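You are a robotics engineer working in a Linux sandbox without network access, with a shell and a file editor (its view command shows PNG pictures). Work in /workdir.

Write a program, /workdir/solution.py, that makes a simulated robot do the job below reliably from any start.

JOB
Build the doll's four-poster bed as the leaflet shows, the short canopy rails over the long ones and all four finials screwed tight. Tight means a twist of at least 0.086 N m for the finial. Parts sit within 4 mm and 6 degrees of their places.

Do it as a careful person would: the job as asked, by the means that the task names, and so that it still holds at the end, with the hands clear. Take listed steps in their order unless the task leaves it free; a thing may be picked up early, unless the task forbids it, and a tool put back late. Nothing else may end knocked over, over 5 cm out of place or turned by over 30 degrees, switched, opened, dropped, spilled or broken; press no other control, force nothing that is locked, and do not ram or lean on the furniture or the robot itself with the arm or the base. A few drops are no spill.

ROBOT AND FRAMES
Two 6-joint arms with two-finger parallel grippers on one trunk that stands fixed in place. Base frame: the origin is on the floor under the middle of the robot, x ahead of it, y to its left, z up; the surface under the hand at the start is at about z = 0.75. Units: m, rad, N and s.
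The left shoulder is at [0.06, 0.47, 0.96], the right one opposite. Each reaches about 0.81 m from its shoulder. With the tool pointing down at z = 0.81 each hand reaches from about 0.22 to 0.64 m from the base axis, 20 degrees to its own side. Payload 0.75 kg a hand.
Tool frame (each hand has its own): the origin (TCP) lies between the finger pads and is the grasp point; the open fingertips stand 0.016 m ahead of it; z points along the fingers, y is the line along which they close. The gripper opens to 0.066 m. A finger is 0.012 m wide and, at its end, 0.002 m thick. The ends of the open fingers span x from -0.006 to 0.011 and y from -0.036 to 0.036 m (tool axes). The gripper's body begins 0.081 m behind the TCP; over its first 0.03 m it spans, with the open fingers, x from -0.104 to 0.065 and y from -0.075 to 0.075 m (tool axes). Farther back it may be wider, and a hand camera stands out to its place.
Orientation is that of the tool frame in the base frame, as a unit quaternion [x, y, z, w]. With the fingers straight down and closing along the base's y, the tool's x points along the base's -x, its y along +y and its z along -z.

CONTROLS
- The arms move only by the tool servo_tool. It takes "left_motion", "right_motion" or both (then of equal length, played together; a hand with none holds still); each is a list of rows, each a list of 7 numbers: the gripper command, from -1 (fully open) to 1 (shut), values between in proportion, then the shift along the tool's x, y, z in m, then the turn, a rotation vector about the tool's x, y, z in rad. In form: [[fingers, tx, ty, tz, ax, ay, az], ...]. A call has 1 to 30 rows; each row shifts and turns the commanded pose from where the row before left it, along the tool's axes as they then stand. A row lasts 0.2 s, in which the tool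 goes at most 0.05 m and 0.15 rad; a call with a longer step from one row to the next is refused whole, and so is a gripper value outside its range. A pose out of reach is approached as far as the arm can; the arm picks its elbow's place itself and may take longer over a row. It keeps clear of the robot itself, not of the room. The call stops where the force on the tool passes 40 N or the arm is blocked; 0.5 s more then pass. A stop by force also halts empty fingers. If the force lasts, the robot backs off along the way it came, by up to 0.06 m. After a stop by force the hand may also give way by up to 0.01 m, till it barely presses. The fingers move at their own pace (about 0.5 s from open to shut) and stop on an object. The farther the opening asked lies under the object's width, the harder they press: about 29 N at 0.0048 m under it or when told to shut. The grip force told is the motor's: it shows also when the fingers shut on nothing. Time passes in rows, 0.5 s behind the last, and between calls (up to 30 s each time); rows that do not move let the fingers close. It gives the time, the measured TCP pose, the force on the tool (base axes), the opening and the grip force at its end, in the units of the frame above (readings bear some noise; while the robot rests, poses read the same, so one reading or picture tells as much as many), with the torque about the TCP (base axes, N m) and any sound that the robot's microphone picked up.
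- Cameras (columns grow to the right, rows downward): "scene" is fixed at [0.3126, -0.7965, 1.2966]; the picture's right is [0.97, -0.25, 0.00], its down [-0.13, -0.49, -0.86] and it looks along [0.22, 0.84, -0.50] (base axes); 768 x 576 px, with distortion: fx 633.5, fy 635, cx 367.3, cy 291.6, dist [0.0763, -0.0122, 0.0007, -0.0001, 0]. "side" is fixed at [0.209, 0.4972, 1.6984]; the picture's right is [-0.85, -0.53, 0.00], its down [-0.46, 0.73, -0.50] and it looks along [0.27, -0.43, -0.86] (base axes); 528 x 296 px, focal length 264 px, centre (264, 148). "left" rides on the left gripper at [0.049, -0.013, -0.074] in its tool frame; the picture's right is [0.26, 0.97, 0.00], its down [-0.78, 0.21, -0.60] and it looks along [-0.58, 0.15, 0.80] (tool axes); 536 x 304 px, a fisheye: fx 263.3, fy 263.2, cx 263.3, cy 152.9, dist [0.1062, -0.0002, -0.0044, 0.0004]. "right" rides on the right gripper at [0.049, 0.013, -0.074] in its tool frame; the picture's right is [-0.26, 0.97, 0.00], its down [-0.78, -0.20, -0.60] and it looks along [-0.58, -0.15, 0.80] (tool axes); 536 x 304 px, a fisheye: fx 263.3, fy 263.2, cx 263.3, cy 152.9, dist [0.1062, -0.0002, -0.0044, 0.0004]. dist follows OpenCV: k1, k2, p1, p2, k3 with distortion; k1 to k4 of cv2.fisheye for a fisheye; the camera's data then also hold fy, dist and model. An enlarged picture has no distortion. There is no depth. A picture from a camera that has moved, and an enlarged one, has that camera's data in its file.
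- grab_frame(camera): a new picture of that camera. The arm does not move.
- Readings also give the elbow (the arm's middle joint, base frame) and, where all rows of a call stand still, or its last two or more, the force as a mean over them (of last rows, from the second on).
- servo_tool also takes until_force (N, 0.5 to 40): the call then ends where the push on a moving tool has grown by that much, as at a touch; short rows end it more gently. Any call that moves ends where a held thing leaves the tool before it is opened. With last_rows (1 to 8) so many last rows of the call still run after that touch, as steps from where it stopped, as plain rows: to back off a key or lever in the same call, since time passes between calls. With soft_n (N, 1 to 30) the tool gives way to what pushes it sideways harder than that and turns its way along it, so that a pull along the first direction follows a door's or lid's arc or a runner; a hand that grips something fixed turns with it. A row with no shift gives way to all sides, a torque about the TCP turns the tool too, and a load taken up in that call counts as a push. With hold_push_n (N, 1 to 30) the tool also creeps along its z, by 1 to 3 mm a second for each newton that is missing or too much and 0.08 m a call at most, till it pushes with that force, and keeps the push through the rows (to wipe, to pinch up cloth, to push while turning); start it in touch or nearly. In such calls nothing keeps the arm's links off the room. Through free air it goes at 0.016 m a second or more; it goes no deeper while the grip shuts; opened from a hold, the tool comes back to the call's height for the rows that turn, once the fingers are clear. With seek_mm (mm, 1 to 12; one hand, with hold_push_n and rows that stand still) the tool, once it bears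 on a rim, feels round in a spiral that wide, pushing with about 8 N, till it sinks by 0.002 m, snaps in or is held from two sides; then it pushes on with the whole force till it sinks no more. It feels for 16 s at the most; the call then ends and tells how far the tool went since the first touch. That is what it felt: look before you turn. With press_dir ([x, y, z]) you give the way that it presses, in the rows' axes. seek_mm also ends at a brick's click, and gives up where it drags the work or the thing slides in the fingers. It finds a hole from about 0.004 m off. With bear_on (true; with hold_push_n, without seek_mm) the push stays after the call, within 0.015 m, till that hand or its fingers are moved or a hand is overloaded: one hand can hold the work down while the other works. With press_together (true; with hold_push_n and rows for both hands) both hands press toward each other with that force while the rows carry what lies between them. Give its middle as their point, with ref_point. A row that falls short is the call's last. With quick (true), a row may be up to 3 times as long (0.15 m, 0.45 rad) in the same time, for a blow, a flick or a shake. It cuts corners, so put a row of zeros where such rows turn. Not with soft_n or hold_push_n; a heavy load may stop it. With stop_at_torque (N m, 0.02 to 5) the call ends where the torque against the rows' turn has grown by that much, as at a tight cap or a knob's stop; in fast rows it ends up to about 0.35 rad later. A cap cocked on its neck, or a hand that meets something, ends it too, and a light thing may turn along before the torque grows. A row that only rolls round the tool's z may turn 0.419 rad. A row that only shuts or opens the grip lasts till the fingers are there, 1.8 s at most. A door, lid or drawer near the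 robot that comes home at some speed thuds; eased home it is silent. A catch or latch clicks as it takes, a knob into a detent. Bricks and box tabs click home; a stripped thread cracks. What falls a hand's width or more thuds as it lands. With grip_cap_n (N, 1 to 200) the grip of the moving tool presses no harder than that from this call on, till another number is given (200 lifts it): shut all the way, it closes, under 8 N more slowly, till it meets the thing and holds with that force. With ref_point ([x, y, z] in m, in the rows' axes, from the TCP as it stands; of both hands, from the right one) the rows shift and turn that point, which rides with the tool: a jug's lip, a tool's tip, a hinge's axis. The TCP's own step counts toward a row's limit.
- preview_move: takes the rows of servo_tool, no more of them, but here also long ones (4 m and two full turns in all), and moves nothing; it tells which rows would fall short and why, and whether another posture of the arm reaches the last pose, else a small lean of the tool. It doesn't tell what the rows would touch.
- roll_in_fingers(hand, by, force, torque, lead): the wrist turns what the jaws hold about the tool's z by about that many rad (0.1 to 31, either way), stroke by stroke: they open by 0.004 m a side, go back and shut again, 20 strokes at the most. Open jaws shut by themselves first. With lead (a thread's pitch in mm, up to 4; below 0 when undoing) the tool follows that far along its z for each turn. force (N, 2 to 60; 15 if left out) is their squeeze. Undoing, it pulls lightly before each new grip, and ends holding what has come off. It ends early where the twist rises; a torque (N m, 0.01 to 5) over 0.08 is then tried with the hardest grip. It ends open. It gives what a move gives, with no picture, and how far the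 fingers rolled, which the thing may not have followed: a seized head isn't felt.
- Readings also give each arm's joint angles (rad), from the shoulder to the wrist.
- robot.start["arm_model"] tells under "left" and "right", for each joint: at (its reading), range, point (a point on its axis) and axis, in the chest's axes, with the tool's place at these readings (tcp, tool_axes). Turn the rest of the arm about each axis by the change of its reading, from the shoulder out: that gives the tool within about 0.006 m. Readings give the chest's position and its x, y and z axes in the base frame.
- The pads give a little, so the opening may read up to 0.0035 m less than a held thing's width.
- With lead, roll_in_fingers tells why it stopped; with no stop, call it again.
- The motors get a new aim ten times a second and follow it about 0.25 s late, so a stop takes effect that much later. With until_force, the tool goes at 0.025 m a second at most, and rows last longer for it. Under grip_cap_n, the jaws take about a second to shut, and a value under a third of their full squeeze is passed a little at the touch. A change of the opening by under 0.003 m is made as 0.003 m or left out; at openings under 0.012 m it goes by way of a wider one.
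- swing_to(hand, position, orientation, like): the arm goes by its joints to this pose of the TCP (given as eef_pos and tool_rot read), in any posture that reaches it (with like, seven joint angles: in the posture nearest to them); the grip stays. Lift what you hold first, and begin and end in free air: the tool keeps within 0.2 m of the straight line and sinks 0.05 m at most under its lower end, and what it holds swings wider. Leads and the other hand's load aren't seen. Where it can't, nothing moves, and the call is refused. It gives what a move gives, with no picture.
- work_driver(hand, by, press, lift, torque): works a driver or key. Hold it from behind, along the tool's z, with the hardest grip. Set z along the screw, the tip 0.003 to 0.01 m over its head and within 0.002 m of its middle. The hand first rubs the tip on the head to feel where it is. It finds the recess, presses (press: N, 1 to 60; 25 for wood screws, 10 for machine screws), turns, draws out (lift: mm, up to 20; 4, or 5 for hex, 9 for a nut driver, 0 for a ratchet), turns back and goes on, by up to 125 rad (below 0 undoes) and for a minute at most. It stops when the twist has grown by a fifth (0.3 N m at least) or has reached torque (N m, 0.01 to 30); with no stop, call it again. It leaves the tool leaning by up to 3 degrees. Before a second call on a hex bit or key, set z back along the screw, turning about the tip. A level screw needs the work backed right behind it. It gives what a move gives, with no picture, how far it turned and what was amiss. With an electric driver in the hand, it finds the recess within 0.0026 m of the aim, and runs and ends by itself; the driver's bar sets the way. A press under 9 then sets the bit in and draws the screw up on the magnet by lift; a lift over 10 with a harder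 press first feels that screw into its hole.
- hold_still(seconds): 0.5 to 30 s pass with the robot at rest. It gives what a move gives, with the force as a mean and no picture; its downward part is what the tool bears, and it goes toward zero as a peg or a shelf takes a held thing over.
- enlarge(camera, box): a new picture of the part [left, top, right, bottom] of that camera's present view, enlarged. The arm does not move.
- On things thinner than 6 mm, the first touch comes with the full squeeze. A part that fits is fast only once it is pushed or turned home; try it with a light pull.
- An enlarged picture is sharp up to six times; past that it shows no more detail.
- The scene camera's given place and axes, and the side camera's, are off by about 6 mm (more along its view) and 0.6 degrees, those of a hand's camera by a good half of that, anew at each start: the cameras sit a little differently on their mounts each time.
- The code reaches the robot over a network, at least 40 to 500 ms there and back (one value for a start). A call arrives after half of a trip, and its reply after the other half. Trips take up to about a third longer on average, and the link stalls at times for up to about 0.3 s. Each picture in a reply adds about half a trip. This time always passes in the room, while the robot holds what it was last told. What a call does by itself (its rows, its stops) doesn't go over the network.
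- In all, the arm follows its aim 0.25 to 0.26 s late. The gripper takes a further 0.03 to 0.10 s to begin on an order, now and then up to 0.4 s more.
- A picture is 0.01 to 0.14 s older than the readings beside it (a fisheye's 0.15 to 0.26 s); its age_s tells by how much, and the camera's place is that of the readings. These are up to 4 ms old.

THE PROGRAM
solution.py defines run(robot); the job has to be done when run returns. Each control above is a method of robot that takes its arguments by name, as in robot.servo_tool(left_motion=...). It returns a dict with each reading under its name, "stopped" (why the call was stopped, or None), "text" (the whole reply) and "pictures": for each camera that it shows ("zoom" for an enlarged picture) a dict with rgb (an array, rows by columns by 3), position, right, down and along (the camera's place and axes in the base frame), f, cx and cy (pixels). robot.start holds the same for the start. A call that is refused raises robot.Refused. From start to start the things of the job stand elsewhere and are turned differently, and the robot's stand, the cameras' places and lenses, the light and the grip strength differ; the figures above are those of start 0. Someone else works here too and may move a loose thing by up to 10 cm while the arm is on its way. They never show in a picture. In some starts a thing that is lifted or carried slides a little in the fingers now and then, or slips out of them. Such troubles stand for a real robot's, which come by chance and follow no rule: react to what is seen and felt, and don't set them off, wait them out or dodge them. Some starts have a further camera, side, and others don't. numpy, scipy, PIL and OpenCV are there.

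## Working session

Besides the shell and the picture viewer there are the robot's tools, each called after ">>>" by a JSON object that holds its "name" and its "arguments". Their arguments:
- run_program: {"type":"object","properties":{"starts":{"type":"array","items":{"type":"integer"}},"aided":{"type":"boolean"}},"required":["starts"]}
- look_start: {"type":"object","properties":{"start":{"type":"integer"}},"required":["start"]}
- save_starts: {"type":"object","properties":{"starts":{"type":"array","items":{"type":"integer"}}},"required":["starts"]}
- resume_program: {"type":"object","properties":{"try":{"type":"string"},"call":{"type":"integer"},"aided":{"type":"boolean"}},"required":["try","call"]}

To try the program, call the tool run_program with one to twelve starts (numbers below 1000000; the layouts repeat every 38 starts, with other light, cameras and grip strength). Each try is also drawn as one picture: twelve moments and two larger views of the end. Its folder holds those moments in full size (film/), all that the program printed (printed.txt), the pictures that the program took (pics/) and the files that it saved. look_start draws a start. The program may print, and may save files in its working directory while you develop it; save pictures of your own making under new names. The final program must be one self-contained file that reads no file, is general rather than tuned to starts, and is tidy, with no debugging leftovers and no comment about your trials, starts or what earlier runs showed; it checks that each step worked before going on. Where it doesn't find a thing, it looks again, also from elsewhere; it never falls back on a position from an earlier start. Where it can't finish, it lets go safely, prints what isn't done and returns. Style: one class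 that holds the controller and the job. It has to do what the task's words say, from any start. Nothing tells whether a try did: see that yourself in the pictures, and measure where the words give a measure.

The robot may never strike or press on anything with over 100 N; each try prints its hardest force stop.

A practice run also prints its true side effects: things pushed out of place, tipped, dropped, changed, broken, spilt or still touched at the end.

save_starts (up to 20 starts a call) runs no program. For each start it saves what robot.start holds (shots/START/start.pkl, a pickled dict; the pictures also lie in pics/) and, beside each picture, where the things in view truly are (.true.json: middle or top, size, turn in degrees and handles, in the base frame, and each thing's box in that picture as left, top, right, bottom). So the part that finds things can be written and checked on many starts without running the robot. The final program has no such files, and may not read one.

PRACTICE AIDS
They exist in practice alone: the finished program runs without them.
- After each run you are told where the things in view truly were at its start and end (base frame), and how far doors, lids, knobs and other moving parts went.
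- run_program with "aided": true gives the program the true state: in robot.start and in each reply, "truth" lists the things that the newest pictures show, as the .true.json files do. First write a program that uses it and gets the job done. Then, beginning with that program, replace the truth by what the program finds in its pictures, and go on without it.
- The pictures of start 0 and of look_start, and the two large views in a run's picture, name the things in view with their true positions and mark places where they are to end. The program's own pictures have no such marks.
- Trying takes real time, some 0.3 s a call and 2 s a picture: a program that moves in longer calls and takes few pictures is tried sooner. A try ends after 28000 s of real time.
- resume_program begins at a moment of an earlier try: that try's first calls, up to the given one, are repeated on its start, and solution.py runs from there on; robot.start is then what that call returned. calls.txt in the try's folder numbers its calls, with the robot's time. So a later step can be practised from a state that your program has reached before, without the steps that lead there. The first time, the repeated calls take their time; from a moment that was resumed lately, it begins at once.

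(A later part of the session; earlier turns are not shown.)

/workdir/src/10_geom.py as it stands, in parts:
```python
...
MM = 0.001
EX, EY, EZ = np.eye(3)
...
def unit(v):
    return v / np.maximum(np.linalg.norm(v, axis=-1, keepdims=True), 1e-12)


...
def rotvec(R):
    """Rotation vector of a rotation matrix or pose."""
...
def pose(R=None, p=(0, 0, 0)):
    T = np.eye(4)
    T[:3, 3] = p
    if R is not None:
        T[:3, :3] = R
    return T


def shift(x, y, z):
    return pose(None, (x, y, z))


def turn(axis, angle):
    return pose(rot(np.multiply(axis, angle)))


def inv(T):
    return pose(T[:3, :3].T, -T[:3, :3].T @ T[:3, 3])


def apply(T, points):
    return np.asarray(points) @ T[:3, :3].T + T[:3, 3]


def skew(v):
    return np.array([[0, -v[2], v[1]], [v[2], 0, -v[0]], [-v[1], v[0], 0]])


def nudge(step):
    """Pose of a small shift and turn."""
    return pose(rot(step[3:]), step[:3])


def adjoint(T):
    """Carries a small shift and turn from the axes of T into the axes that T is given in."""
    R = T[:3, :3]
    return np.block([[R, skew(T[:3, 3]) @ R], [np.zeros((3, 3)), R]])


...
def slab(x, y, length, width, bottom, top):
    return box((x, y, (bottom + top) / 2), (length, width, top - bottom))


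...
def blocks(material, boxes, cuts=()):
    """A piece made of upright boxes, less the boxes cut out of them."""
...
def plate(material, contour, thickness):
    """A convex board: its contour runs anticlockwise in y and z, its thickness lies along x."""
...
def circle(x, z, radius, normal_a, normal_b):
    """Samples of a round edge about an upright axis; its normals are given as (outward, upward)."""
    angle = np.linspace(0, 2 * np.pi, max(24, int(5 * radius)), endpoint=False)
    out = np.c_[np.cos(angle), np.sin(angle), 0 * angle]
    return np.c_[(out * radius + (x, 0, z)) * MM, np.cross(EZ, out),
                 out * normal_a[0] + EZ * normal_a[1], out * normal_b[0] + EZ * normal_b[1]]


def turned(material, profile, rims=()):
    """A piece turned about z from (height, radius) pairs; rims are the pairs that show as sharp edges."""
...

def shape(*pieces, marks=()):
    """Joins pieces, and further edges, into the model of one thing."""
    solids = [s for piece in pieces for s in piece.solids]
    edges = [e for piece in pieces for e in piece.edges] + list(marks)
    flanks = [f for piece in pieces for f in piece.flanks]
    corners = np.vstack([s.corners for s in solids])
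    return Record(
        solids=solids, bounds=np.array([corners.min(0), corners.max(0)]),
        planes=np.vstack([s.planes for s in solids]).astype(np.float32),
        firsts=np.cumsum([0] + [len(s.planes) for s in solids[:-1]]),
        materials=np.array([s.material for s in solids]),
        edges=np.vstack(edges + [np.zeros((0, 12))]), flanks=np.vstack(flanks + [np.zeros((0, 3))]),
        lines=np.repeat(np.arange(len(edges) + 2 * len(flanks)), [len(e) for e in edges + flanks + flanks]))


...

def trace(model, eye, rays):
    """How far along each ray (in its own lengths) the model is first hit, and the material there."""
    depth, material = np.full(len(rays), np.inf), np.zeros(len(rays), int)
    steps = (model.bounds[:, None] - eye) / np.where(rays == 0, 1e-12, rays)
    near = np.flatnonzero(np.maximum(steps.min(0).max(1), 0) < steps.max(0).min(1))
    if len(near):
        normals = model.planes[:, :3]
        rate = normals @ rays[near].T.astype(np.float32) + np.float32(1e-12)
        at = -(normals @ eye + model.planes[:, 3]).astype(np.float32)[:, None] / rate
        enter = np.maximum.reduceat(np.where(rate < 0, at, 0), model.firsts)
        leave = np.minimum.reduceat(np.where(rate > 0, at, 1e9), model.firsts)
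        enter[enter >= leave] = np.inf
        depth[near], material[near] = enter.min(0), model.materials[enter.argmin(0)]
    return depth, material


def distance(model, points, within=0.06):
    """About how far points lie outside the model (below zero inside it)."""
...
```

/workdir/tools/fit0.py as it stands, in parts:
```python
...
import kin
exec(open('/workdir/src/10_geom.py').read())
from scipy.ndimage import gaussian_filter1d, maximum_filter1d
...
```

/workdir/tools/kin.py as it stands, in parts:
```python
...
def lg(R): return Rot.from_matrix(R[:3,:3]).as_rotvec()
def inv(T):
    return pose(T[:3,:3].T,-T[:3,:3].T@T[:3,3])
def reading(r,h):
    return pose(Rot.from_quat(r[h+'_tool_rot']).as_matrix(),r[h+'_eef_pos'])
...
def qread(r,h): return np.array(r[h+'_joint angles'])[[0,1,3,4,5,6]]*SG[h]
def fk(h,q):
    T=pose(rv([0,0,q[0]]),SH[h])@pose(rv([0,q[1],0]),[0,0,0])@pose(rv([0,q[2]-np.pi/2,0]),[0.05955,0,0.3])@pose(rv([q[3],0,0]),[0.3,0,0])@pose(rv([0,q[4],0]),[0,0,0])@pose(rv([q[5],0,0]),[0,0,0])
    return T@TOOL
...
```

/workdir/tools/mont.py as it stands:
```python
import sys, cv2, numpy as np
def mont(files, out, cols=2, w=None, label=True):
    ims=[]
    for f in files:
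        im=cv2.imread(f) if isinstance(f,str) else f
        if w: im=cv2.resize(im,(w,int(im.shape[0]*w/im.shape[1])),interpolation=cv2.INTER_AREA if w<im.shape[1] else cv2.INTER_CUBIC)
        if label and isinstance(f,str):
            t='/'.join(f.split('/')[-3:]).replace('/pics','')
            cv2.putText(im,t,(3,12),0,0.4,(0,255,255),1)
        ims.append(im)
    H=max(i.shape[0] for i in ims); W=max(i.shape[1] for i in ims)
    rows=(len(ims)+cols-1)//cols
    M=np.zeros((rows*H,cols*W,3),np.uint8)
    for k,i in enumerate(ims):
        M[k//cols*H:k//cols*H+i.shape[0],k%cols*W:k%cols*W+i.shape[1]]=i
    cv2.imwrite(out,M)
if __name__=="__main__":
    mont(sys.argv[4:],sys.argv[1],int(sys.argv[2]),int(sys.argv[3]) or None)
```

View /workdir/tmp/a.png

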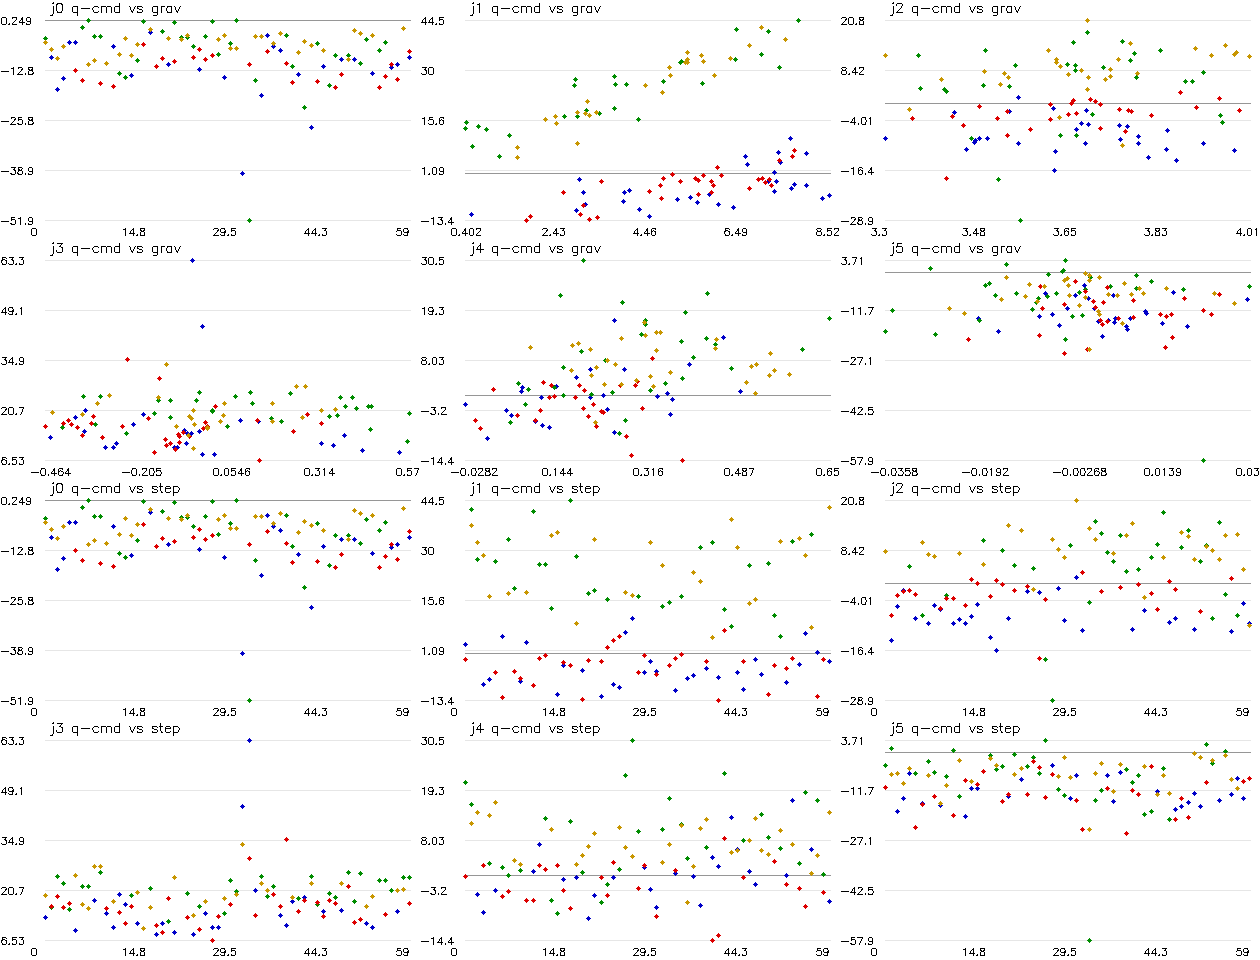

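```bash
cd /workdir && cat > tmp/t2.py <<'E'
import sys; sys.path.insert(0,'tools')
from kin import *
np.set_printoptions(precision=1,suppress=True,linewidth=200,formatter={'float':lambda x:'%5.1f'%x})
for s in (0,):
    log=pickle.load(open(f'runs/007_start{s}/log.pkl','rb'))
    for e in log:
        if e[1][:4]=='fine':
            C=fk(e[0],e[2]); T=reading(e[4],e[0])
            print(e[1],(qread(e[4],e[0])-e[2])*1e3,(T[:3,3]-C[:3,3])*1e3,lg(inv(C)@T)*1e3,'%.1f'%e[4]['clock'])
print(log[5][4]['text'])
p=[e for e in pickle.load(open('runs/005_start0/log.pkl','rb')) if e[0]=='pic'][12][4]['pictures']['zoom']; print({k:v for k,v in p.items() if k!='rgb'})
st=pickle.load(open('shots/0/start.pkl','rb')); print({k:v for k,v in st['pictures']['left'].items() if k!='rgb'}); print(st['arm_model']['left'])
E
OMP_NUM_THREADS=1 python3 tmp/t2.py
```

```text
fine5 [  7.0  -9.6  -0.8 -14.4   2.0   4.0] [ -0.3   1.3   5.2] [  7.7 -11.5 -10.8] 5.4
fine5 [  7.0  -9.6  -0.8 -16.4   2.0  11.0] [ -0.5   1.0   4.8] [ 10.6  -9.6  -3.0] 6.5
fine5 [  7.0  -9.6  -0.8 -16.4   2.0   9.0] [ -0.5   1.1   4.7] [ 10.1  -9.7  -6.9] 7.6
fine5 [  7.0  -9.6  -0.8 -14.4   2.0   4.0] [ -0.4   1.3   4.7] [ 10.1  -9.7  -8.9] 8.7
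fine5 [  7.0  -5.6  -0.8 -14.4   2.0   2.0] [ -0.3   1.2   3.6] [  8.5  -6.9 -10.9] 9.8
fine5 [  7.0  -5.6  -0.8 -16.4   2.0   7.0] [ -0.5   1.1   3.5] [ 10.4  -5.3  -6.9] 10.9
fine5 [  7.0  -3.6  -0.8 -16.4   4.0   5.0] [ -0.5   1.3   2.5] [ 10.4  -5.3  -8.9] 12.0
fine5 [  7.0  -3.6  -0.8 -16.4   4.0   3.0] [ -0.5   1.3   2.5] [ 10.4  -5.3 -10.9] 13.0
fine5 [  5.0  -3.6  -0.8  -9.4   2.0   4.0] [ -0.2   1.4   2.6] [  6.2  -3.8  -5.8] 14.1
fine5 [  5.0  -3.6  -0.8  -9.4   2.0   2.0] [ -0.3   1.4   2.6] [  6.2  -3.8  -7.8] 15.2
fine5 [  5.0  -3.6  -0.8  -9.4   2.0  -0.0] [ -0.2   1.4   2.5] [  6.2  -3.8  -9.8] 16.3
fine5 [  5.0  -3.6  -0.8  -9.4   2.0  -2.0] [ -0.2   1.4   2.5] [  6.2  -3.8 -11.8] 17.4
fine5 [  5.0  -3.6  -0.8  -9.4   2.0  -4.0] [ -0.2   1.4   2.5] [  6.2  -3.8 -13.8] 18.5
fine5 [  5.0  -3.6   0.2 -11.4   1.0   1.0] [ -0.1   1.3   2.4] [  8.2  -4.0  -7.8] 19.6
fine4 [  5.0  -3.6   0.2 -11.4  -1.0   1.0] [  0.2   1.2   2.6] [  8.0  -5.9  -7.8] 20.7
fine4 [  5.0  -3.6   0.2  -9.4  -2.0   1.0] [  0.3   1.3   2.6] [  3.5  -7.2  -8.7] 21.8
fine4 [  5.0  -3.6   0.2  -9.4  -4.0   1.0] [  0.6   1.2   2.8] [  3.2  -9.2  -8.7] 22.8
fine4 [  5.0  -3.6   0.2  -9.4  -6.0   1.0] [  0.9   1.1   3.0] [  3.0 -11.2  -8.7] 23.9
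fine4 [  5.0  -3.6   0.2  -9.4  -8.0   1.0] [  1.3   1.0   3.1] [  2.8 -13.2  -8.7] 25.0
fine4 [  5.0  -3.6   0.2 -11.4   4.0   6.0] [ -0.6   1.4   1.4] [  6.8  -1.1  -4.0] 26.1
fine4 [  5.0  -3.6   0.2 -11.4   2.0   6.0] [ -0.2   1.3   1.6] [  6.5  -3.1  -4.0] 27.2
fine4 [  5.0  -2.6   0.2 -11.4   0.0   6.0] [  0.1   1.1   1.8] [  6.3  -5.1  -4.0] 28.3
fine4 [  5.0  -2.6   0.2 -11.4  -2.0   6.0] [  0.4   1.0   2.0] [  6.1  -7.1  -4.0] 29.4
fine4 [  5.0  -2.6   0.2  -9.4   3.0   5.0] [ -0.5   1.5   1.3] [  5.4  -0.1  -4.7] 30.5
fine4 [  5.0  -2.6   0.2  -9.4   3.0   5.0] [ -0.2   1.4   1.5] [  5.2  -2.1  -4.7] 31.6
fine4 [  5.0  -2.6   0.2  -9.4   1.0   5.0] [  0.2   1.3   1.6] [  4.9  -4.1  -4.7] 32.6
fine4 [  5.0  -2.6   0.2  -9.4  -1.0   5.0] [  0.5   1.2   1.8] [  4.7  -6.1  -4.7] 33.8
fine4 [  5.0  -2.6   0.2  -7.4   1.0   5.0] [  0.4   1.4   1.5] [  3.4  -3.9  -4.4] 34.8
fine0 [  3.0  -2.6   0.2  -7.4   1.0   5.0] [  0.0   0.5   1.5] [  4.3  -3.9  -2.7] 35.9
fine0 [  1.0  -2.6   0.2  -7.4   1.0   5.0] [ -0.3  -0.5   1.5] [  5.2  -3.9  -0.9] 37.0
fine0 [  1.0  -3.6   0.2  -7.4   1.0   8.0] [ -0.7  -1.0   1.7] [  6.1  -3.9   0.9] 38.1
fine0 [  4.0  -3.6   2.2 -13.4  -3.0   8.0] [ -0.6  -0.6   0.6] [ 10.4  -4.8  -0.1] 39.2
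fine0 [  5.0  -3.6   2.2 -14.4  -3.0   8.0] [ -0.2   0.0   0.7] [  9.8  -4.6  -4.5] 40.3
fine0 [  5.0  -3.6   2.2 -16.4  -3.0  10.0] [ -0.5   0.0   0.6] [ 12.6  -5.0  -3.1] 41.4
fine0 [  3.0  -3.6   2.2 -13.4  -3.0   5.0] [ -0.7  -0.5   0.5] [  9.3  -4.3  -2.3] 42.5
fine0 [  1.0  -3.6   4.2 -13.4  -3.0   5.0] [ -0.9  -1.5   0.7] [  9.7  -4.4  -2.5] 43.5
fine0 [  4.0  -3.6   6.2 -13.4  -5.0   6.0] [ -0.5  -0.3  -0.1] [  9.6  -4.2  -4.9] 44.6
fine0 [  2.0  -3.6   6.2 -13.4  -5.0   8.0] [ -0.8  -0.6  -0.1] [  8.6  -3.8  -2.7] 45.7
fine0 [  4.0  -3.6   6.2 -13.4  -5.0  10.0] [ -0.9  -0.5   0.1] [ 10.1  -4.2   1.4] 46.8
fine0 [  2.0  -3.6   6.2 -11.4  -5.0   6.0] [ -1.1  -1.0   0.1] [ 10.0  -3.9  -1.0] 47.9
fine0 [  2.0  -3.6   6.2 -11.4  -5.0   6.0] [ -0.8  -0.7   0.0] [ 10.0  -4.1  -3.0] 49.0
fine0 [  1.0  -3.6   6.2 -11.4  -5.0   6.0] [ -1.0  -1.3   0.0] [ 10.9  -4.1  -1.3] 50.1
fine2 [  1.0  -3.6   4.2 -11.4  -5.0   6.0] [ -0.5  -1.0   0.8] [ 10.7  -6.1  -1.2] 51.2
fine2 [  3.0  -3.6   2.2 -11.4  -1.0   8.0] [ -0.4  -0.5   1.1] [  7.0  -4.9  -0.6] 52.2
fine2 [  3.0  -3.6   0.2 -11.4  -1.0   8.0] [ -0.0  -0.6   1.8] [  6.8  -6.9  -0.5] 53.4
fine2 [  3.0  -3.6  -0.8 -11.4  -1.0   8.0] [  0.1  -0.4   2.1] [  7.0  -7.0  -0.5] 54.4
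fine2 [  3.0  -3.6   1.2 -11.4  -1.0   8.0] [ -0.3  -0.3   1.2] [  9.9  -5.4   0.8] 55.5
fine2 [  3.0  -3.6   6.2 -11.4  -5.0   8.0] [ -0.7  -0.4   0.1] [  8.2  -5.1   1.3] 56.6
fine2 [  5.0  -3.6   6.2 -11.4   1.0  10.0] [ -1.6   0.4  -0.6] [  8.0   3.3   1.0] 57.7
fine2 [  5.0  -3.6   4.2 -11.4   1.0  10.0] [ -1.2   0.3   0.2] [  7.8   1.3   1.1] 58.8
fine2 [  5.0  -3.6   2.2 -11.4   1.0  10.0] [ -0.9   0.1   1.0] [  7.6  -0.7   1.2] 59.9
fine2 [  5.0  -3.6   0.2 -11.4   1.0  10.0] [ -0.5   0.0   1.6] [  7.4  -2.7   1.3] 60.9
fine2 [  5.0  -3.6  -1.8 -11.4   1.0  10.0] [ -0.2  -0.1   2.3] [  7.2  -4.7   1.4] 62.0
fine2 [  5.0  -3.6   1.2 -11.4  -3.0  10.0] [  0.1  -0.1   1.8] [  7.0  -6.7   1.5] 63.1
fine2 [  5.0  -3.6   1.2 -11.4  -3.0  10.0] [  0.2   0.2   1.3] [  6.7  -8.2   1.2] 64.2
fine2 [  5.0  -3.6   0.2 -11.4  -3.0  10.0] [  0.5   0.1   2.0] [  6.5 -10.2   1.3] 65.3
fine1 [  5.0  -5.6   0.2 -11.4  -3.0  10.0] [  0.3   0.1   2.9] [  6.3 -12.2   1.3] 66.4
fine1 [  5.0  -7.6   4.2 -11.4  -5.0  10.0] [ -0.2   0.1   2.5] [  6.4 -10.5  -0.6] 67.5
fine1 [  5.0  -8.6   4.2 -11.4  -5.0  10.0] [ -0.5   0.2   3.1] [  6.6 -10.5  -0.6] 68.6
fine1 [  5.0 -10.6   4.2 -11.4  -5.0  10.0] [ -0.7   0.3   4.1] [  6.4 -12.5  -0.6] 69.7
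fine1 [  5.0 -12.6   5.2 -11.4  -6.0  10.0] [ -0.7   0.4   5.0] [  5.8 -16.4  -0.4] 70.7
fine1 [  5.0  -7.6   5.2 -11.4  -1.0  10.0] [ -1.2   0.3   2.0] [  8.3  -6.4   0.8] 71.8
fine1 [  5.0  -7.6   5.2 -11.4  -1.0  10.0] [ -1.1   0.3   2.0] [  8.4  -6.1   0.4] 72.9
fine1 [  5.0  -7.6   5.2 -11.4  -1.0  10.0] [ -1.1   0.4   2.7] [  8.2  -8.1   0.5] 74.0
fine1 [  5.0  -9.6   5.2 -11.4  -3.0  10.0] [ -1.1   0.4   3.6] [  8.0 -10.0   0.5] 75.1
fine1 [  5.0 -11.6   5.2 -11.4  -3.0  10.0] [ -1.1   0.3   3.8] [  8.2 -10.1   0.6] 76.2
fine1 [  5.0 -13.6   5.2 -11.4  -3.0  10.0] [ -1.2   0.3   4.9] [  8.0 -12.1   0.6] 77.3
fine1 [  5.0 -13.6   5.2 -11.4  -5.0  10.0] [ -1.1   0.4   5.7] [  7.4 -16.0   0.8] 78.3
fine1 [  5.0  -8.6   5.2 -11.4  -1.0  10.0] [ -1.4   0.5   2.4] [  9.1  -8.0   0.1] 79.4
fine1 [  5.0 -10.6   5.2 -11.4  -1.0  12.0] [ -1.4   1.1   3.5] [  6.9  -9.6   0.6] 80.5
clock: 8.7
left_eef_pos: [0.5496, 0.3013, 1.0647]
left_tool_rot: [0.193, 0.948, -0.055, 0.246]
left_contact_force: [-0.2, 1.8, 2.7]
left_ft_torque: [-0.09, 0.01, -0.07]
left_opening: 0.0659
left_grip_force: 0.0
left_joint angles: [0.312, 0.209, 0.0, 1.367, 0.059, 1.059, -0.105]
left_elbow: [0.1751, 0.433, 1.2408]
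right_eef_pos: [0.2672, -0.1139, 1.0763]
right_tool_rot: [0.0, 1.0, -0.006, -0.003]
right_contact_force: [0.2, 0.2, 0.0]
right_ft_torque: [0.2, -0.03, 0.02]
right_opening: 0.0659
right_grip_force: 0.0
right_joint angles: [1.045, 0.195, 0.0, 1.264, 0.0, 1.695, 1.044]
right_elbow: [0.119, -0.369, 1.2431]
left joints allow a turn about the tool's z of: [2.967, -3.142]
chest position: [0.0001, 0.0, 0.9601]
chest axes: [[1.0, 0.0, 0.0], [0.0, 1.0, 0.0], [0.0, 0.0, 1.0]]
{'position': array([  0.4,   0.2,   1.2]), 'right': array([  0.5,   0.2,  -0.8]), 'down': array([  0.8,   0.2,   0.6]), 'along': array([  0.2,  -1.0,  -0.0]), 'f': 469.6, 'cx': 268.4, 'cy': 415.5, 'age_s': 0.252}
{'position': array([  0.3,   0.1,   1.1]), 'right': array([ -0.3,   1.0,   0.0]), 'down': array([  0.8,   0.2,   0.6]), 'along': array([  0.6,   0.2,  -0.8]), 'f': 263.3, 'cx': 263.3, 'cy': 152.9, 'fy': 263.2, 'dist': array([  0.1,  -0.0,  -0.0,   0.0]), 'model': 'fisheye', 'age_s': 0.234}
{'at': [0.88087, 0.16005, 0.0, 1.45683, 0.00262, 1.53816, 0.87982], 'range': [[-3.05433, 3.05433], [-1.81514, 1.22173], [0.0, 0.0], [0.03491, 3.10669], [-3.05433, 3.05433], [-1.8326, 2.19911], [-3.05433, 3.05433]], 'point': [[0.06, 0.47, -0.0481], [0.06, 0.47, 0.0], [0.06, 0.47, 0.0], [0.1278, 0.3878, 0.2867], [0.255, 0.2337, 0.2775], [0.3186, 0.1567, 0.2729], [0.3175, 0.1576, 0.1681]], 'axis': [[0.0, 0.0, -1.0], [0.7712, 0.6365, 0.0], [0.0, 0.0, 0.0], [0.7712, 0.6365, 0.0], [-0.6359, 0.7704, 0.0461], [0.7712, 0.6366, -0.0026], [0.0106, -0.0088, 0.9999]], 'slides': [False, False, False, False, False, False, False], 'tcp': [0.3166, 0.1584, 0.0731], 'tool_axes': [[-1.0, 0.0, 0.0098], [0.0001, 1.0, 0.0088], [-0.0098, 0.0088, -0.9999]]}
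```

```bash
cd /workdir && python3 tools/mont.py tmp/a.png 4 450 $(for s in $(seq 0 19); do ls shots/$s/pics/*right.png; done)
```

```text
(no output)
```

View /workdir/tmp/a.png

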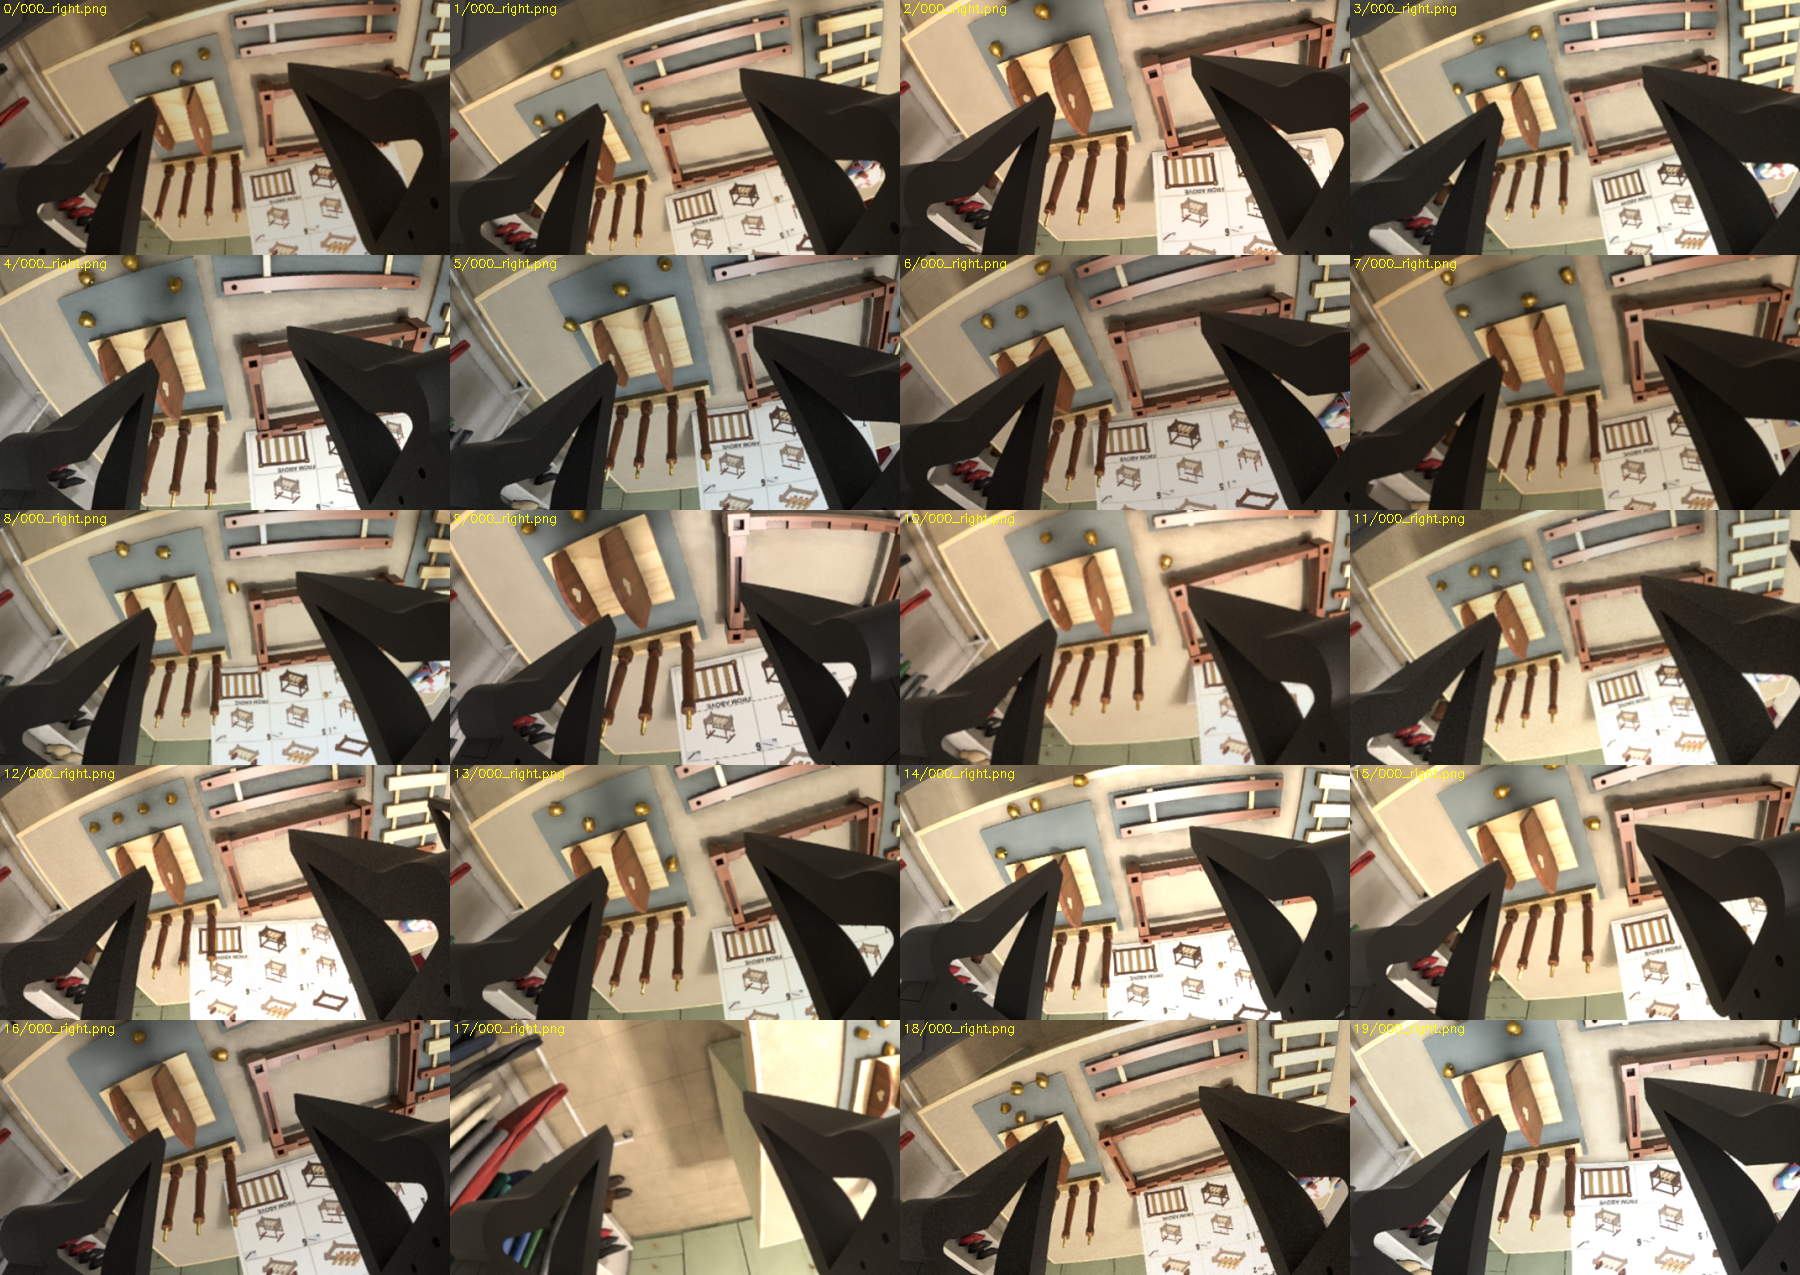

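```bash
cd /workdir && df -h . | tail -1 && python3 - <<'E'
import re
s=open('src/10_geom.py').read()
a=s.index('def turn(axis, angle):'); b=s.index('def skew(v):')
s=s[:a]+'''def turn(axis, angle):
    """Pose of a turn about an axis; many angles give many poses."""
    K = pose(skew(axis)) - np.diag([0, 0, 0, 1])
    angle = np.asarray(angle)[..., None, None]
    return np.eye(4) + np.sin(angle) * K + (1 - np.cos(angle)) * (K @ K)


def inv(T):
    result = np.zeros_like(T)
    result[..., :3, :3] = np.swapaxes(T[..., :3, :3], -1, -2)
    result[..., :3, 3:] = -result[..., :3, :3] @ T[..., :3, 3:]
    result[..., 3, 3] = 1
    return result


def apply(T, points):
    return np.asarray(points) @ np.swapaxes(T[..., :3, :3], -1, -2) + (T[:3, 3] if T.ndim == 2 else T[..., None, :3, 3])


'''+s[b:]
a=s.index('def shape(*pieces'); b=s.index('def trace(')
s=s[:a]+'''def shape(*pieces, marks=(), rounding=0.0):
    """Joins pieces, and further edges, into the model of one thing."""
    solids = [s for piece in pieces for s in piece.solids]
    edges = [e for piece in pieces for e in piece.edges] + list(marks)
    flanks = [f for piece in pieces for f in piece.flanks]
    lines = np.repeat(np.arange(len(edges) + 2 * len(flanks)), [len(e) for e in edges + flanks + flanks])
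    edges, flanks = np.vstack(edges), np.vstack(flanks + [np.zeros((0, 3))])
    corners = np.vstack([s.corners for s in solids])
    return Record(
        bounds=np.array([corners.min(0), corners.max(0)]), middle=(corners.min(0) + corners.max(0)) / 2,
        planes=np.vstack([s.planes for s in solids]).astype(np.float32),
        firsts=np.cumsum([0] + [len(s.planes) for s in solids[:-1]]),
        materials=np.array([s.material for s in solids]),
        balls=np.r_[edges[::6, :4] * (1, 1, 1, 0), np.pad(flanks[::4, :2], ((0, 0), (2, 0)))],
        corners=corners, edges=edges, flanks=flanks, lines=lines, rounding=rounding * MM)


def outline(model, eye):
    """Points, tangents and line numbers of the edges and silhouettes that face an eye (model's axes)."""
    point, tangent, normal_a, normal_b = np.hsplit(model.edges, 4)
    sight, outward = unit(eye - point), normal_a + normal_b
    facing = np.array([(sight * normal_a).sum(1), (sight * normal_b).sum(1)])
    sideways = unit(np.cross(sight, tangent))
    sideways *= np.sign((sideways * outward).sum(1, keepdims=True))
    seen_at = np.where(facing.min(0)[:, None] > 0, unit(outward), sideways)
    square = np.abs((normal_a * normal_b).sum(1, keepdims=True)) < 0.1
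    points, tangents, keep = [point + square * model.rounding * (seen_at - outward)], [tangent], [facing.max(0) > 0.05]
    z, radius, slope = model.flanks.T
    cos = (radius + slope * (eye[2] - z)) / max(np.hypot(eye[0], eye[1]), 1e-9)
    for side in (1, -1):
        angle = np.arctan2(eye[1], eye[0]) + side * np.arccos(np.clip(cos, -1, 1))
        out = np.c_[np.cos(angle), np.sin(angle), 0 * angle]
        points.append(out * radius[:, None] + np.outer(z, EZ))
        tangents.append(unit(out * slope[:, None] + EZ))
        keep.append(np.abs(cos) < 0.98)
    keep = np.concatenate(keep)
    return np.vstack(points)[keep], np.vstack(tangents)[keep], model.lines[keep]


'''+s[b:]
open('src/10_geom.py','w').write(s)
E
cat > src/15_arm.py <<'E'


# ---------------------------------------------------------------- the arms

SHOULDER = np.array([0.06, 0.47, 0.96])
ELBOW_OFFSET, LINK, HAND = 0.05955, 0.3, 0.1997
UPPER_ARM = np.hypot(ELBOW_OFFSET, LINK)
JOINTS = [(EZ, pose()), (EY, pose()), (EY, shift(ELBOW_OFFSET, 0, LINK) @ turn(EY, -np.pi / 2)),
          (EX, shift(LINK, 0, 0)), (EY, pose()), (EX, pose())]
FLANGE = shift(HAND, 0, 0) @ turn(EY, np.pi / 2)
JOINT_RANGE = np.array([(-2.0, -1.7, 0.36, -2.95, 0.2, -2.95), (2.0, 1.17, 2.9, 2.95, 2.12, 2.95)])
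JOINT_STIFFNESS = np.array([43, 265, 227, 78, 37, 10.4])
WIDEST = 0.066


def links(q):
    """Poses of the six links and of the tool, from the shoulder, for one set of joint angles or many."""
    poses = [pose()]
    for k, (axis, offset) in enumerate(JOINTS):
        poses.append(poses[-1] @ offset @ turn(axis, q[..., k]))
    return poses[1:] + [poses[-1] @ FLANGE]


def screws(q):
    """The shift and turn of the tool, in its own axes, that each joint makes."""
    *poses, tool = links(q)
    return np.array([adjoint(inv(tool) @ T)[:, 3:] @ axis for T, (axis, _) in zip(poses, JOINTS)]).T


def joint_angles(tool):
    """Joint angles for poses of the tool from the shoulder, with the elbow up; stretched where out of reach."""
    wrist = tool @ inv(FLANGE)
    x, y, z = np.moveaxis(wrist[..., :3, 3], -1, 0)
    waist, rise, span = np.arctan2(y, x), np.arctan2(z, np.hypot(x, y)), np.sqrt(x * x + y * y + z * z)
    above = np.arccos(np.clip((UPPER_ARM ** 2 + span ** 2 - LINK ** 2) / (2 * UPPER_ARM * span), -1, 1))
    below = np.arccos(np.clip((LINK ** 2 + span ** 2 - UPPER_ARM ** 2) / (2 * LINK * span), -1, 1))
    shoulder, pitch = np.pi / 2 - rise - above - np.arctan2(ELBOW_OFFSET, LINK), below - rise
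    M = turn(EY, -pitch) @ turn(EZ, -waist) @ wrist
    return np.stack([waist, shoulder, pitch - shoulder + np.pi / 2, np.arctan2(M[..., 1, 0], -M[..., 2, 0]),
                     np.arccos(np.clip(M[..., 0, 0], -1, 1)), np.arctan2(M[..., 0, 1], M[..., 0, 2])], -1)


def dead_band(q):
    """How far each joint's command must lead it, downward and upward, before friction lets it move."""
    return np.array([(-2.5, -19 - 16 * np.sin(q[1] + 0.2), -11, -2.5, -3, -3), (2.5, 11, 6, 2.5, 3, 3)]) / 1000


def rods(*segments):
    """Balls (x, y, z, radius) strung between pairs of balls that are given in mm."""
    balls = []
    for a, b in np.array(segments, float):
        part, length = 0, max(np.linalg.norm(b[:3] - a[:3]), 1e-6)
        while part < 1 - 0.3 * b[3] / length:
            balls.append(a + (b - a) * part)
            part += 1.1 * balls[-1][3] / length
        balls.append(b)
    return np.array(balls) * MM


FINGER = rods([(0.5, 1.8, 14.7, 2), (-24, 10, -50, 10.5)], [(7, 1.8, 14.7, 2), (14, 6.5, -24, 7)],
              [(20, 8.5, -36, 9), (18, 11, -54, 12)], [(3, 4.5, -4, 5), (-2, 13, -52, 13.5)],
              [(-9, 12, -70, 16), (9, 12, -70, 16)])
PALM = rods([(-15, -60, -97, 21), (-15, 60, -97, 21)], [(7, -60, -97, 21), (7, 60, -97, 21)],
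            [(-99, -10, -110, 16), (-45, -10, -127, 16)], [(-99, 10, -110, 16), (-45, 10, -127, 16)],
            [(-5, 0, -135, 37), (-5, 0, -200, 37)])
HAND_CAMERA = rods([(50, -13, -84, 17), (30, -13, -98, 13)])
ARM_BALLS = {1: rods([(0, 0, 120, 45), (0, 0, 300, 45)]), 2: rods([(0, 0, 0, 50), (270, 0, 0, 36)])}


def hand_balls(side, opening):
    """Balls that fill a hand, in its tool's axes; side is 1 for the left hand and -1 for the right."""
    finger = FINGER + (0, opening / 2, 0, 0)
    return np.r_[finger, finger * (1, -1, 1, 1), PALM, HAND_CAMERA * (1, side, 1, 1)]


def moved(T, balls):
    centres = apply(T, balls[:, :3])
    return np.concatenate([centres, np.broadcast_to(balls[:, 3:], centres.shape[:-1] + (1,))], -1)


def gap_between(balls, others):
    """The least gap between each of many sets of balls and one further set."""
    a, b = balls[..., :3], others[:, :3]
    squares = (a * a).sum(-1)[..., None] + (b * b).sum(-1) - 2 * a @ b.T
    return ((np.sqrt(np.abs(squares)) - others[:, 3]).min(-1) - balls[..., 3]).min(-1)
E
cat > src/20_models.py <<'E'


# ---------------------------------------------------------------- the kit (sizes in mm)

TABLE = 0.75
OTHER, RED, PALE, GREY, BRASS = range(5)
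CORNERS = list(itertools.product((-135, 135), (80, -80)))
POCKETS = (-87, -29, 29, 87)


def spins(count):
    return turn(EZ, np.linspace(0, 2 * np.pi, count, endpoint=False))


def holds(width, points, depths, tilts, cost, faces=(pose(),)):
    """Ways to grip a part across the y of some faces, at points (x, z) that lie a depth beyond the TCP."""
    return [Record(tool=shift(x * MM, y * MM, z * MM) @ face @ turn(EY, np.pi - np.radians(tilt)) @ flip
                   @ shift(-3 * MM, 0, -depth * MM), width=width * MM, cost=cost(x + y, z, depth, tilt))
            for (x, y, z), depth, tilt, face, flip in itertools.product(points, depths, tilts, faces, spins(2))]


def kind(name, model, grips=(), alike=2, entry=0, rests=(pose(),)):
    """A sort of thing: its shape, grips, symmetry, how deep it enters its seat and how it can lie."""
    grips = [g for g in grips if min(
        (distance(model, b[:, :3]) - b[:, 3]).min()
        for b in (moved(g.tool, hand_balls(side, g.width + 16 * MM)) for side in (1, -1))) > 5 * MM]
    return Record(name=name, model=model, alike=spins(alike), entry=entry * MM,
                  grips=np.array([g.tool for g in grips]), widths=np.array([g.width for g in grips]),
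                  costs=np.array([g.cost for g in grips]),
                  rests=[shift(0, 0, -apply(T, model.corners)[:, 2].min()) @ shift(*-apply(T, model.middle)[:2], 0) @ T
                         for T in rests])


def strip(name, length, width, height, stations, entry, holes=()):
    """A slat or a canopy rail."""
    rims = [circle(x, z, 4.0, (0, up), (0, up)) for x in holes for z, up in ((height, 1), (0, -1))]
    model = shape(blocks(RED if holes else PALE, [slab(0, 0, length, width, 0, height)]), marks=rims, rounding=0.8)
    points = [(x, 0, height / 2) for x in stations]
    by_edges = holds(width, points, (7, 17.5 - height / 2), range(-60, 61, 10),
                     lambda x, z, depth, tilt: (x / 100) ** 2 + (tilt / 60) ** 2 + depth / 3)
    by_faces = holds(height, points, (6,), range(-45, 46, 15),
                     lambda x, z, depth, tilt: 4 + (x / 100) ** 2, turn(EX, (np.pi / 2, -np.pi / 2)))
    return kind(name, model, by_edges + by_faces, entry=entry, rests=turn(EX, (0, np.pi / 2)))


def board(name, side, top):
    """A headboard or footboard."""
    def arch(y):
        return top - (top - side) * (y / 62) ** 2
    panel = plate(RED, [(-62, 13), (62, 13)] + [(y, arch(y)) for y in np.linspace(62, -62, 13)], 8)
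    tongue = plate(RED, [(-40, 0), (40, 0), (40, 13), (-40, 13)], 8)
    points = [(0, y, arch(y) - 18) for y in (-44, -22, 0, 22, 44)]
    grips = holds(8, points, (0,), range(-90, 91, 15),
                  lambda x, z, depth, tilt: (x / 30) ** 2 + (tilt / 60) ** 2, [turn(EZ, np.pi / 2)])
    return kind(name, shape(panel, tongue, rounding=0.8), grips, entry=13, rests=turn(EY, (0, np.pi / 2)))


def post():
    profile = [(41, 7), (47, 10), (52, 6.8), (59, 9), (67, 9.7), (148, 6.6), (153, 8.5), (167, 8.5)]
    model = shape(blocks(RED, [slab(0, 0, 11, 11, 0, 15), slab(0, 0, 20, 20, 15, 41)]), turned(RED, profile, [-1]),
                  turned(BRASS, [(167, 2.9), (188, 2.9), (189, 2.2)], [-1]), rounding=0.8)
    grips = [g for z in (72, 100, 128, 160) for g in holds(
        2 * np.interp(z, *np.transpose(profile)), [(0, 0, z)], (0,), (0, 20, 35, 50, 65, 80, 95, 115),
        lambda x, z, depth, tilt: z / 60 + (tilt / 70) ** 2, spins(16))]
    return kind('post', model, grips, alike=4, entry=15, rests=turn(EY, (0, np.pi / 2)))


def finial():
    profile = [(0, 7.5), (3.5, 10.5), (12, 10.5), (17.5, 9.4), (22.5, 5.5), (26, 1.3)]
    grips = holds(21, [(0, 0, 8.5)], (5, 10), (0, 15, 25, 35, 45, 55, 65, 78, 90, 110),
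                  lambda x, z, depth, tilt: (tilt / 50) ** 2 + depth / 10, spins(24))
    return kind('finial', shape(turned(BRASS, profile, [0])), grips, alike=24, entry=6,
                rests=turn(EY, (0, np.radians(95))))


def frame():
    beams = [slab(x, y, 26, 26, 24, 60) for x, y in CORNERS]
    beams += [slab(0, y, 250, 16, 28, 56) for y in (-80, 80)] + [slab(x, 0, 20, 140, 28, 56) for x in (-135, 135)]
    cuts = [slab(x, y, 11.6, 11.6, 44, 70) for x, y in CORNERS]
    cuts += [slab(x, 0, 8.6, 80.6, 42, 70) for x in (-135, 135)] + [slab(x, 0, 27, 164.2, 50, 70) for x in POCKETS]
    return kind('frame', shape(blocks(RED, beams, cuts), rounding=0.5))


def tray(name, base, fittings, contents):
    """A tray of the kit with the parts that come on it, as (kind, x, y, z)."""
    result = kind(name, shape(blocks(GREY, [base]), blocks(PALE, fittings)), alike=1)
    result.contents = [(sort, shift(x * MM, y * MM, z * MM)) for sort, x, y, z in contents]
    return result


FRAME, POST, FINIAL = frame(), post(), finial()
HEADBOARD, FOOTBOARD = board('headboard', 80, 105), board('footboard', 43, 68)
SLAT = strip('slat', 163, 26, 10, (-66, -50, -30, 0, 30, 50, 66), 6)
LONG_RAIL = strip('long rail', 298, 18, 8, range(-105, 106, 35), 22, (-135, 135))
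SHORT_RAIL = strip('short rail', 188, 18, 8, (-72, -50, -25, 0, 25, 50, 72), 14, (-80, 80))
TRAYS = [
    tray('rail tray', slab(0, 0, 320, 82, 0, 8), [slab(x, 0, 8, 76, 8, 16) for x in (-89, 89)],
         [(LONG_RAIL, 0, y, 16) for y in (-26, 26)]),
    tray('slat tray', slab(0, 0, 208, 328, 0, 8), [slab(x, 0, 10, 316, 8, 16) for x in (-50, 50)],
         [(SLAT, 0, y, 16) for y in (-142, -84, -26, 32)] + [(SHORT_RAIL, 0, y, 16) for y in (88, 142)]),
    tray('post tray', slab(0, 4.5, 230, 301, 0, 8), [slab(0, 0, 170, 132, 8, 22), slab(0, 135, 210, 34, 8, 24)],
         [(HEADBOARD, -45, 0, 9), (FOOTBOARD, 45, 0, 9)] + [(POST, x, 135, 9) for x in (-84, -28, 28, 84)])]
E
cat > tmp/t.py <<'E'
import time,pickle,json,glob
t=time.time()
for f in('10_geom','15_arm','20_models'): exec(open(f'src/{f}.py').read())
print(time.time()-t,[(k.name,len(k.grips),len(k.model.balls),len(k.model.planes)) for k in(FRAME,POST,FINIAL,HEADBOARD,FOOTBOARD,SLAT,LONG_RAIL,SHORT_RAIL)],len(hand_balls(1,0.02)))
np.set_printoptions(precision=3,suppress=True,linewidth=200)
q=np.array([.3,.2,1.2,.4,.9,-.5]); print(joint_angles(links(q)[-1]))
for s in range(20):
    st=pickle.load(open(f'shots/{s}/start.pkl','rb')); F=None
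    for f in glob.glob(f'shots/{s}/pics/*.true.json'):
        d=json.load(open(f)); d=d if isinstance(d,list) else d.get('things',d)
        for t in d:
            if 'frame' in t['name']: F=t
    T=shift(*F['centre'][:2],.75)@turn(EZ,np.radians(F['yaw'])); out=[]
    for c in CORNERS:
        p=apply(T,np.r_[c,240]*MM); sh=SHOULDER*[1,np.sign(p[1]),1]; d=p-sh
        if p[0]<T[0,3]: continue
        r=[]
        for tilt in(0,25,35,45,55,65):
            az=np.arctan2(d[1],d[0])+np.radians(np.arange(-90,90,2))
            q=joint_angles(shift(*d)@turn(EZ,az)@turn(EY,np.pi-np.radians(tilt))@shift(0,0,-.007)); r.append(2*int(((q>JOINT_RANGE[0])&(q<JOINT_RANGE[1])).all(1).sum()))
        out.append('%.3f %s'%(np.hypot(*d[:2]),r))
    p=st['pictures']['left']; m=st['arm_model']['left']; H=pose(np.array(m['tool_axes']).T,np.add(m['tcp'],[0,0,.96])); X=inv(H)@pose(np.array([p['right'],p['down'],p['along']]).T,p['position'])
    print(s,F['centre'][:2],F['yaw'],*out,(X[:3,3]*1e3).round(1),(rotvec(X)*1e3).round(0),p['f'])
p=pickle.load(open('shots/0/start.pkl','rb'))['pictures']['scene']
for u in((140,170),(117,400),(95,570)):
    d=p['right']*(u[0]-p['cx'])/p['f']+p['down']*(u[1]-p['cy'])/p['f']+p['along']; print(p['position']+d*(0.833-p['position'][2])/d[2])
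E
OMP_NUM_THREADS=1 python3 tmp/t.py
```

```text
/dev/vda        252G  1.9G   80G   3% /
0.9029438495635986 [('frame', 0, 746, 300), ('post', 632, 91, 138), ('finial', 480, 12, 70), ('headboard', 104, 158, 23), ('footboard', 104, 138, 23), ('slat', 498, 110, 6), ('long rail', 474, 196, 6), ('short rail', 510, 134, 6)] 100
[ 0.3  0.2  1.2  0.4  0.9 -0.5]
0 [0.512, 0.051] -94.0 0.614 [0, 102, 126, 138, 146, 132] 0.646 [0, 34, 90, 114, 122, 112] [ 48.8 -12.7 -74.5] [-543. -419. 1266.] 263.3
1 [0.523, -0.042] -94.0 0.672 [0, 0, 54, 90, 106, 96] 0.606 [0, 114, 134, 142, 150, 136] [ 48.7 -12.9 -74.6] [-543. -419. 1264.] 263.3
2 [0.519, -0.052] -85.0 0.650 [0, 14, 86, 110, 122, 112] 0.622 [0, 90, 118, 130, 138, 128] [ 48.7 -12.7 -74.6] [-545. -418. 1264.] 263.3
3 [0.514, -0.069] -88.0 0.664 [0, 0, 70, 98, 110, 100] 0.602 [0, 118, 138, 146, 154, 140] [ 48.9 -13.  -74.5] [-543. -419. 1266.] 263.3
4 [0.528, 0.053] 92.0 0.677 [0, 0, 46, 86, 102, 92] 0.611 [0, 106, 130, 142, 146, 132] [ 48.9 -12.7 -74.4] [-544. -417. 1265.] 263.3
5 [0.516, 0.106] -84.0 0.566 [0, 166, 170, 174, 164, 164] 0.710 [0, 0, 0, 46, 74, 80] [ 48.8 -12.7 -74.5] [-545. -418. 1264.] 263.3
6 [0.512, -0.042] -93.0 0.660 [0, 0, 74, 102, 114, 104] 0.599 [0, 122, 142, 150, 154, 140] [ 48.7 -12.8 -74.6] [-543. -417. 1265.] 263.3
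7 [0.502, 0.06] -92.0 0.595 [0, 130, 142, 150, 158, 140] 0.649 [0, 18, 90, 110, 122, 112] [ 48.7 -12.8 -74.5] [-544. -420. 1264.] 263.3
8 [0.525, 0.116] -90.0 0.587 [0, 138, 150, 158, 156, 152] 0.707 [0, 0, 0, 50, 78, 80] [ 48.8 -13.  -74.7] [-544. -419. 1264.] 263.3
9 [0.476, 0.005] 81.0 0.577 [0, 154, 162, 166, 160, 156] 0.620 [0, 94, 118, 134, 142, 128] [ 48.7 -12.8 -74.5] [-545. -418. 1263.] 263.3
10 [0.534, -0.035] -82.0 0.644 [0, 42, 94, 114, 126, 112] 0.652 [0, 0, 86, 106, 118, 108] [ 48.7 -12.9 -74.3] [-544. -418. 1264.] 263.3
11 [0.522, -0.056] -95.0 0.682 [0, 0, 34, 78, 98, 96] 0.596 [0, 130, 142, 150, 158, 140] [ 48.9 -13.1 -74.4] [-543. -420. 1264.] 263.3
12 [0.501, -0.052] -88.0 0.644 [0, 42, 94, 114, 126, 112] 0.598 [0, 126, 142, 150, 154, 140] [ 48.8 -12.8 -74.4] [-544. -419. 1263.] 263.3
13 [0.531, 0.072] -83.0 0.591 [0, 134, 146, 154, 158, 148] 0.704 [0, 0, 0, 54, 82, 84] [ 48.8 -12.8 -74.5] [-542. -418. 1265.] 263.3
14 [0.524, 0.095] -90.0 0.595 [0, 130, 146, 154, 158, 144] 0.693 [0, 0, 0, 66, 90, 88] [ 48.8 -12.9 -74.3] [-542. -418. 1264.] 263.3
15 [0.517, -0.043] -93.0 0.665 [0, 0, 66, 98, 110, 100] 0.603 [0, 118, 138, 146, 150, 136] [ 48.7 -12.9 -74.6] [-544. -419. 1266.] 263.3
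16 [0.52, -0.091] -91.0 0.691 [0, 0, 0, 70, 90, 88] 0.590 [0, 138, 150, 158, 160, 148] [ 50.8 -13.6 -73. ] [-544. -419. 1265.] 263.3
17 [0.574, -0.003] -88.0 0.678 [0, 0, 46, 82, 102, 92] 0.686 [0, 0, 22, 74, 94, 92] [ 48.8 -13.  -74.5] [-544. -418. 1266.] 263.3
18 [0.52, -0.053] -84.0 0.649 [0, 22, 90, 110, 122, 112] 0.626 [0, 82, 114, 130, 138, 124] [ 48.8 -12.9 -74.5] [-543. -419. 1264.] 263.3
19 [0.514, -0.012] -90.0 0.637 [0, 62, 102, 118, 130, 116] 0.624 [0, 86, 114, 130, 138, 124] [ 49.  -12.7 -74.4] [-545. -419. 1264.] 263.3
[0.17  0.611 0.833]
[ 0.181 -0.188  0.833]
[ 0.18  -0.412  0.833]
```

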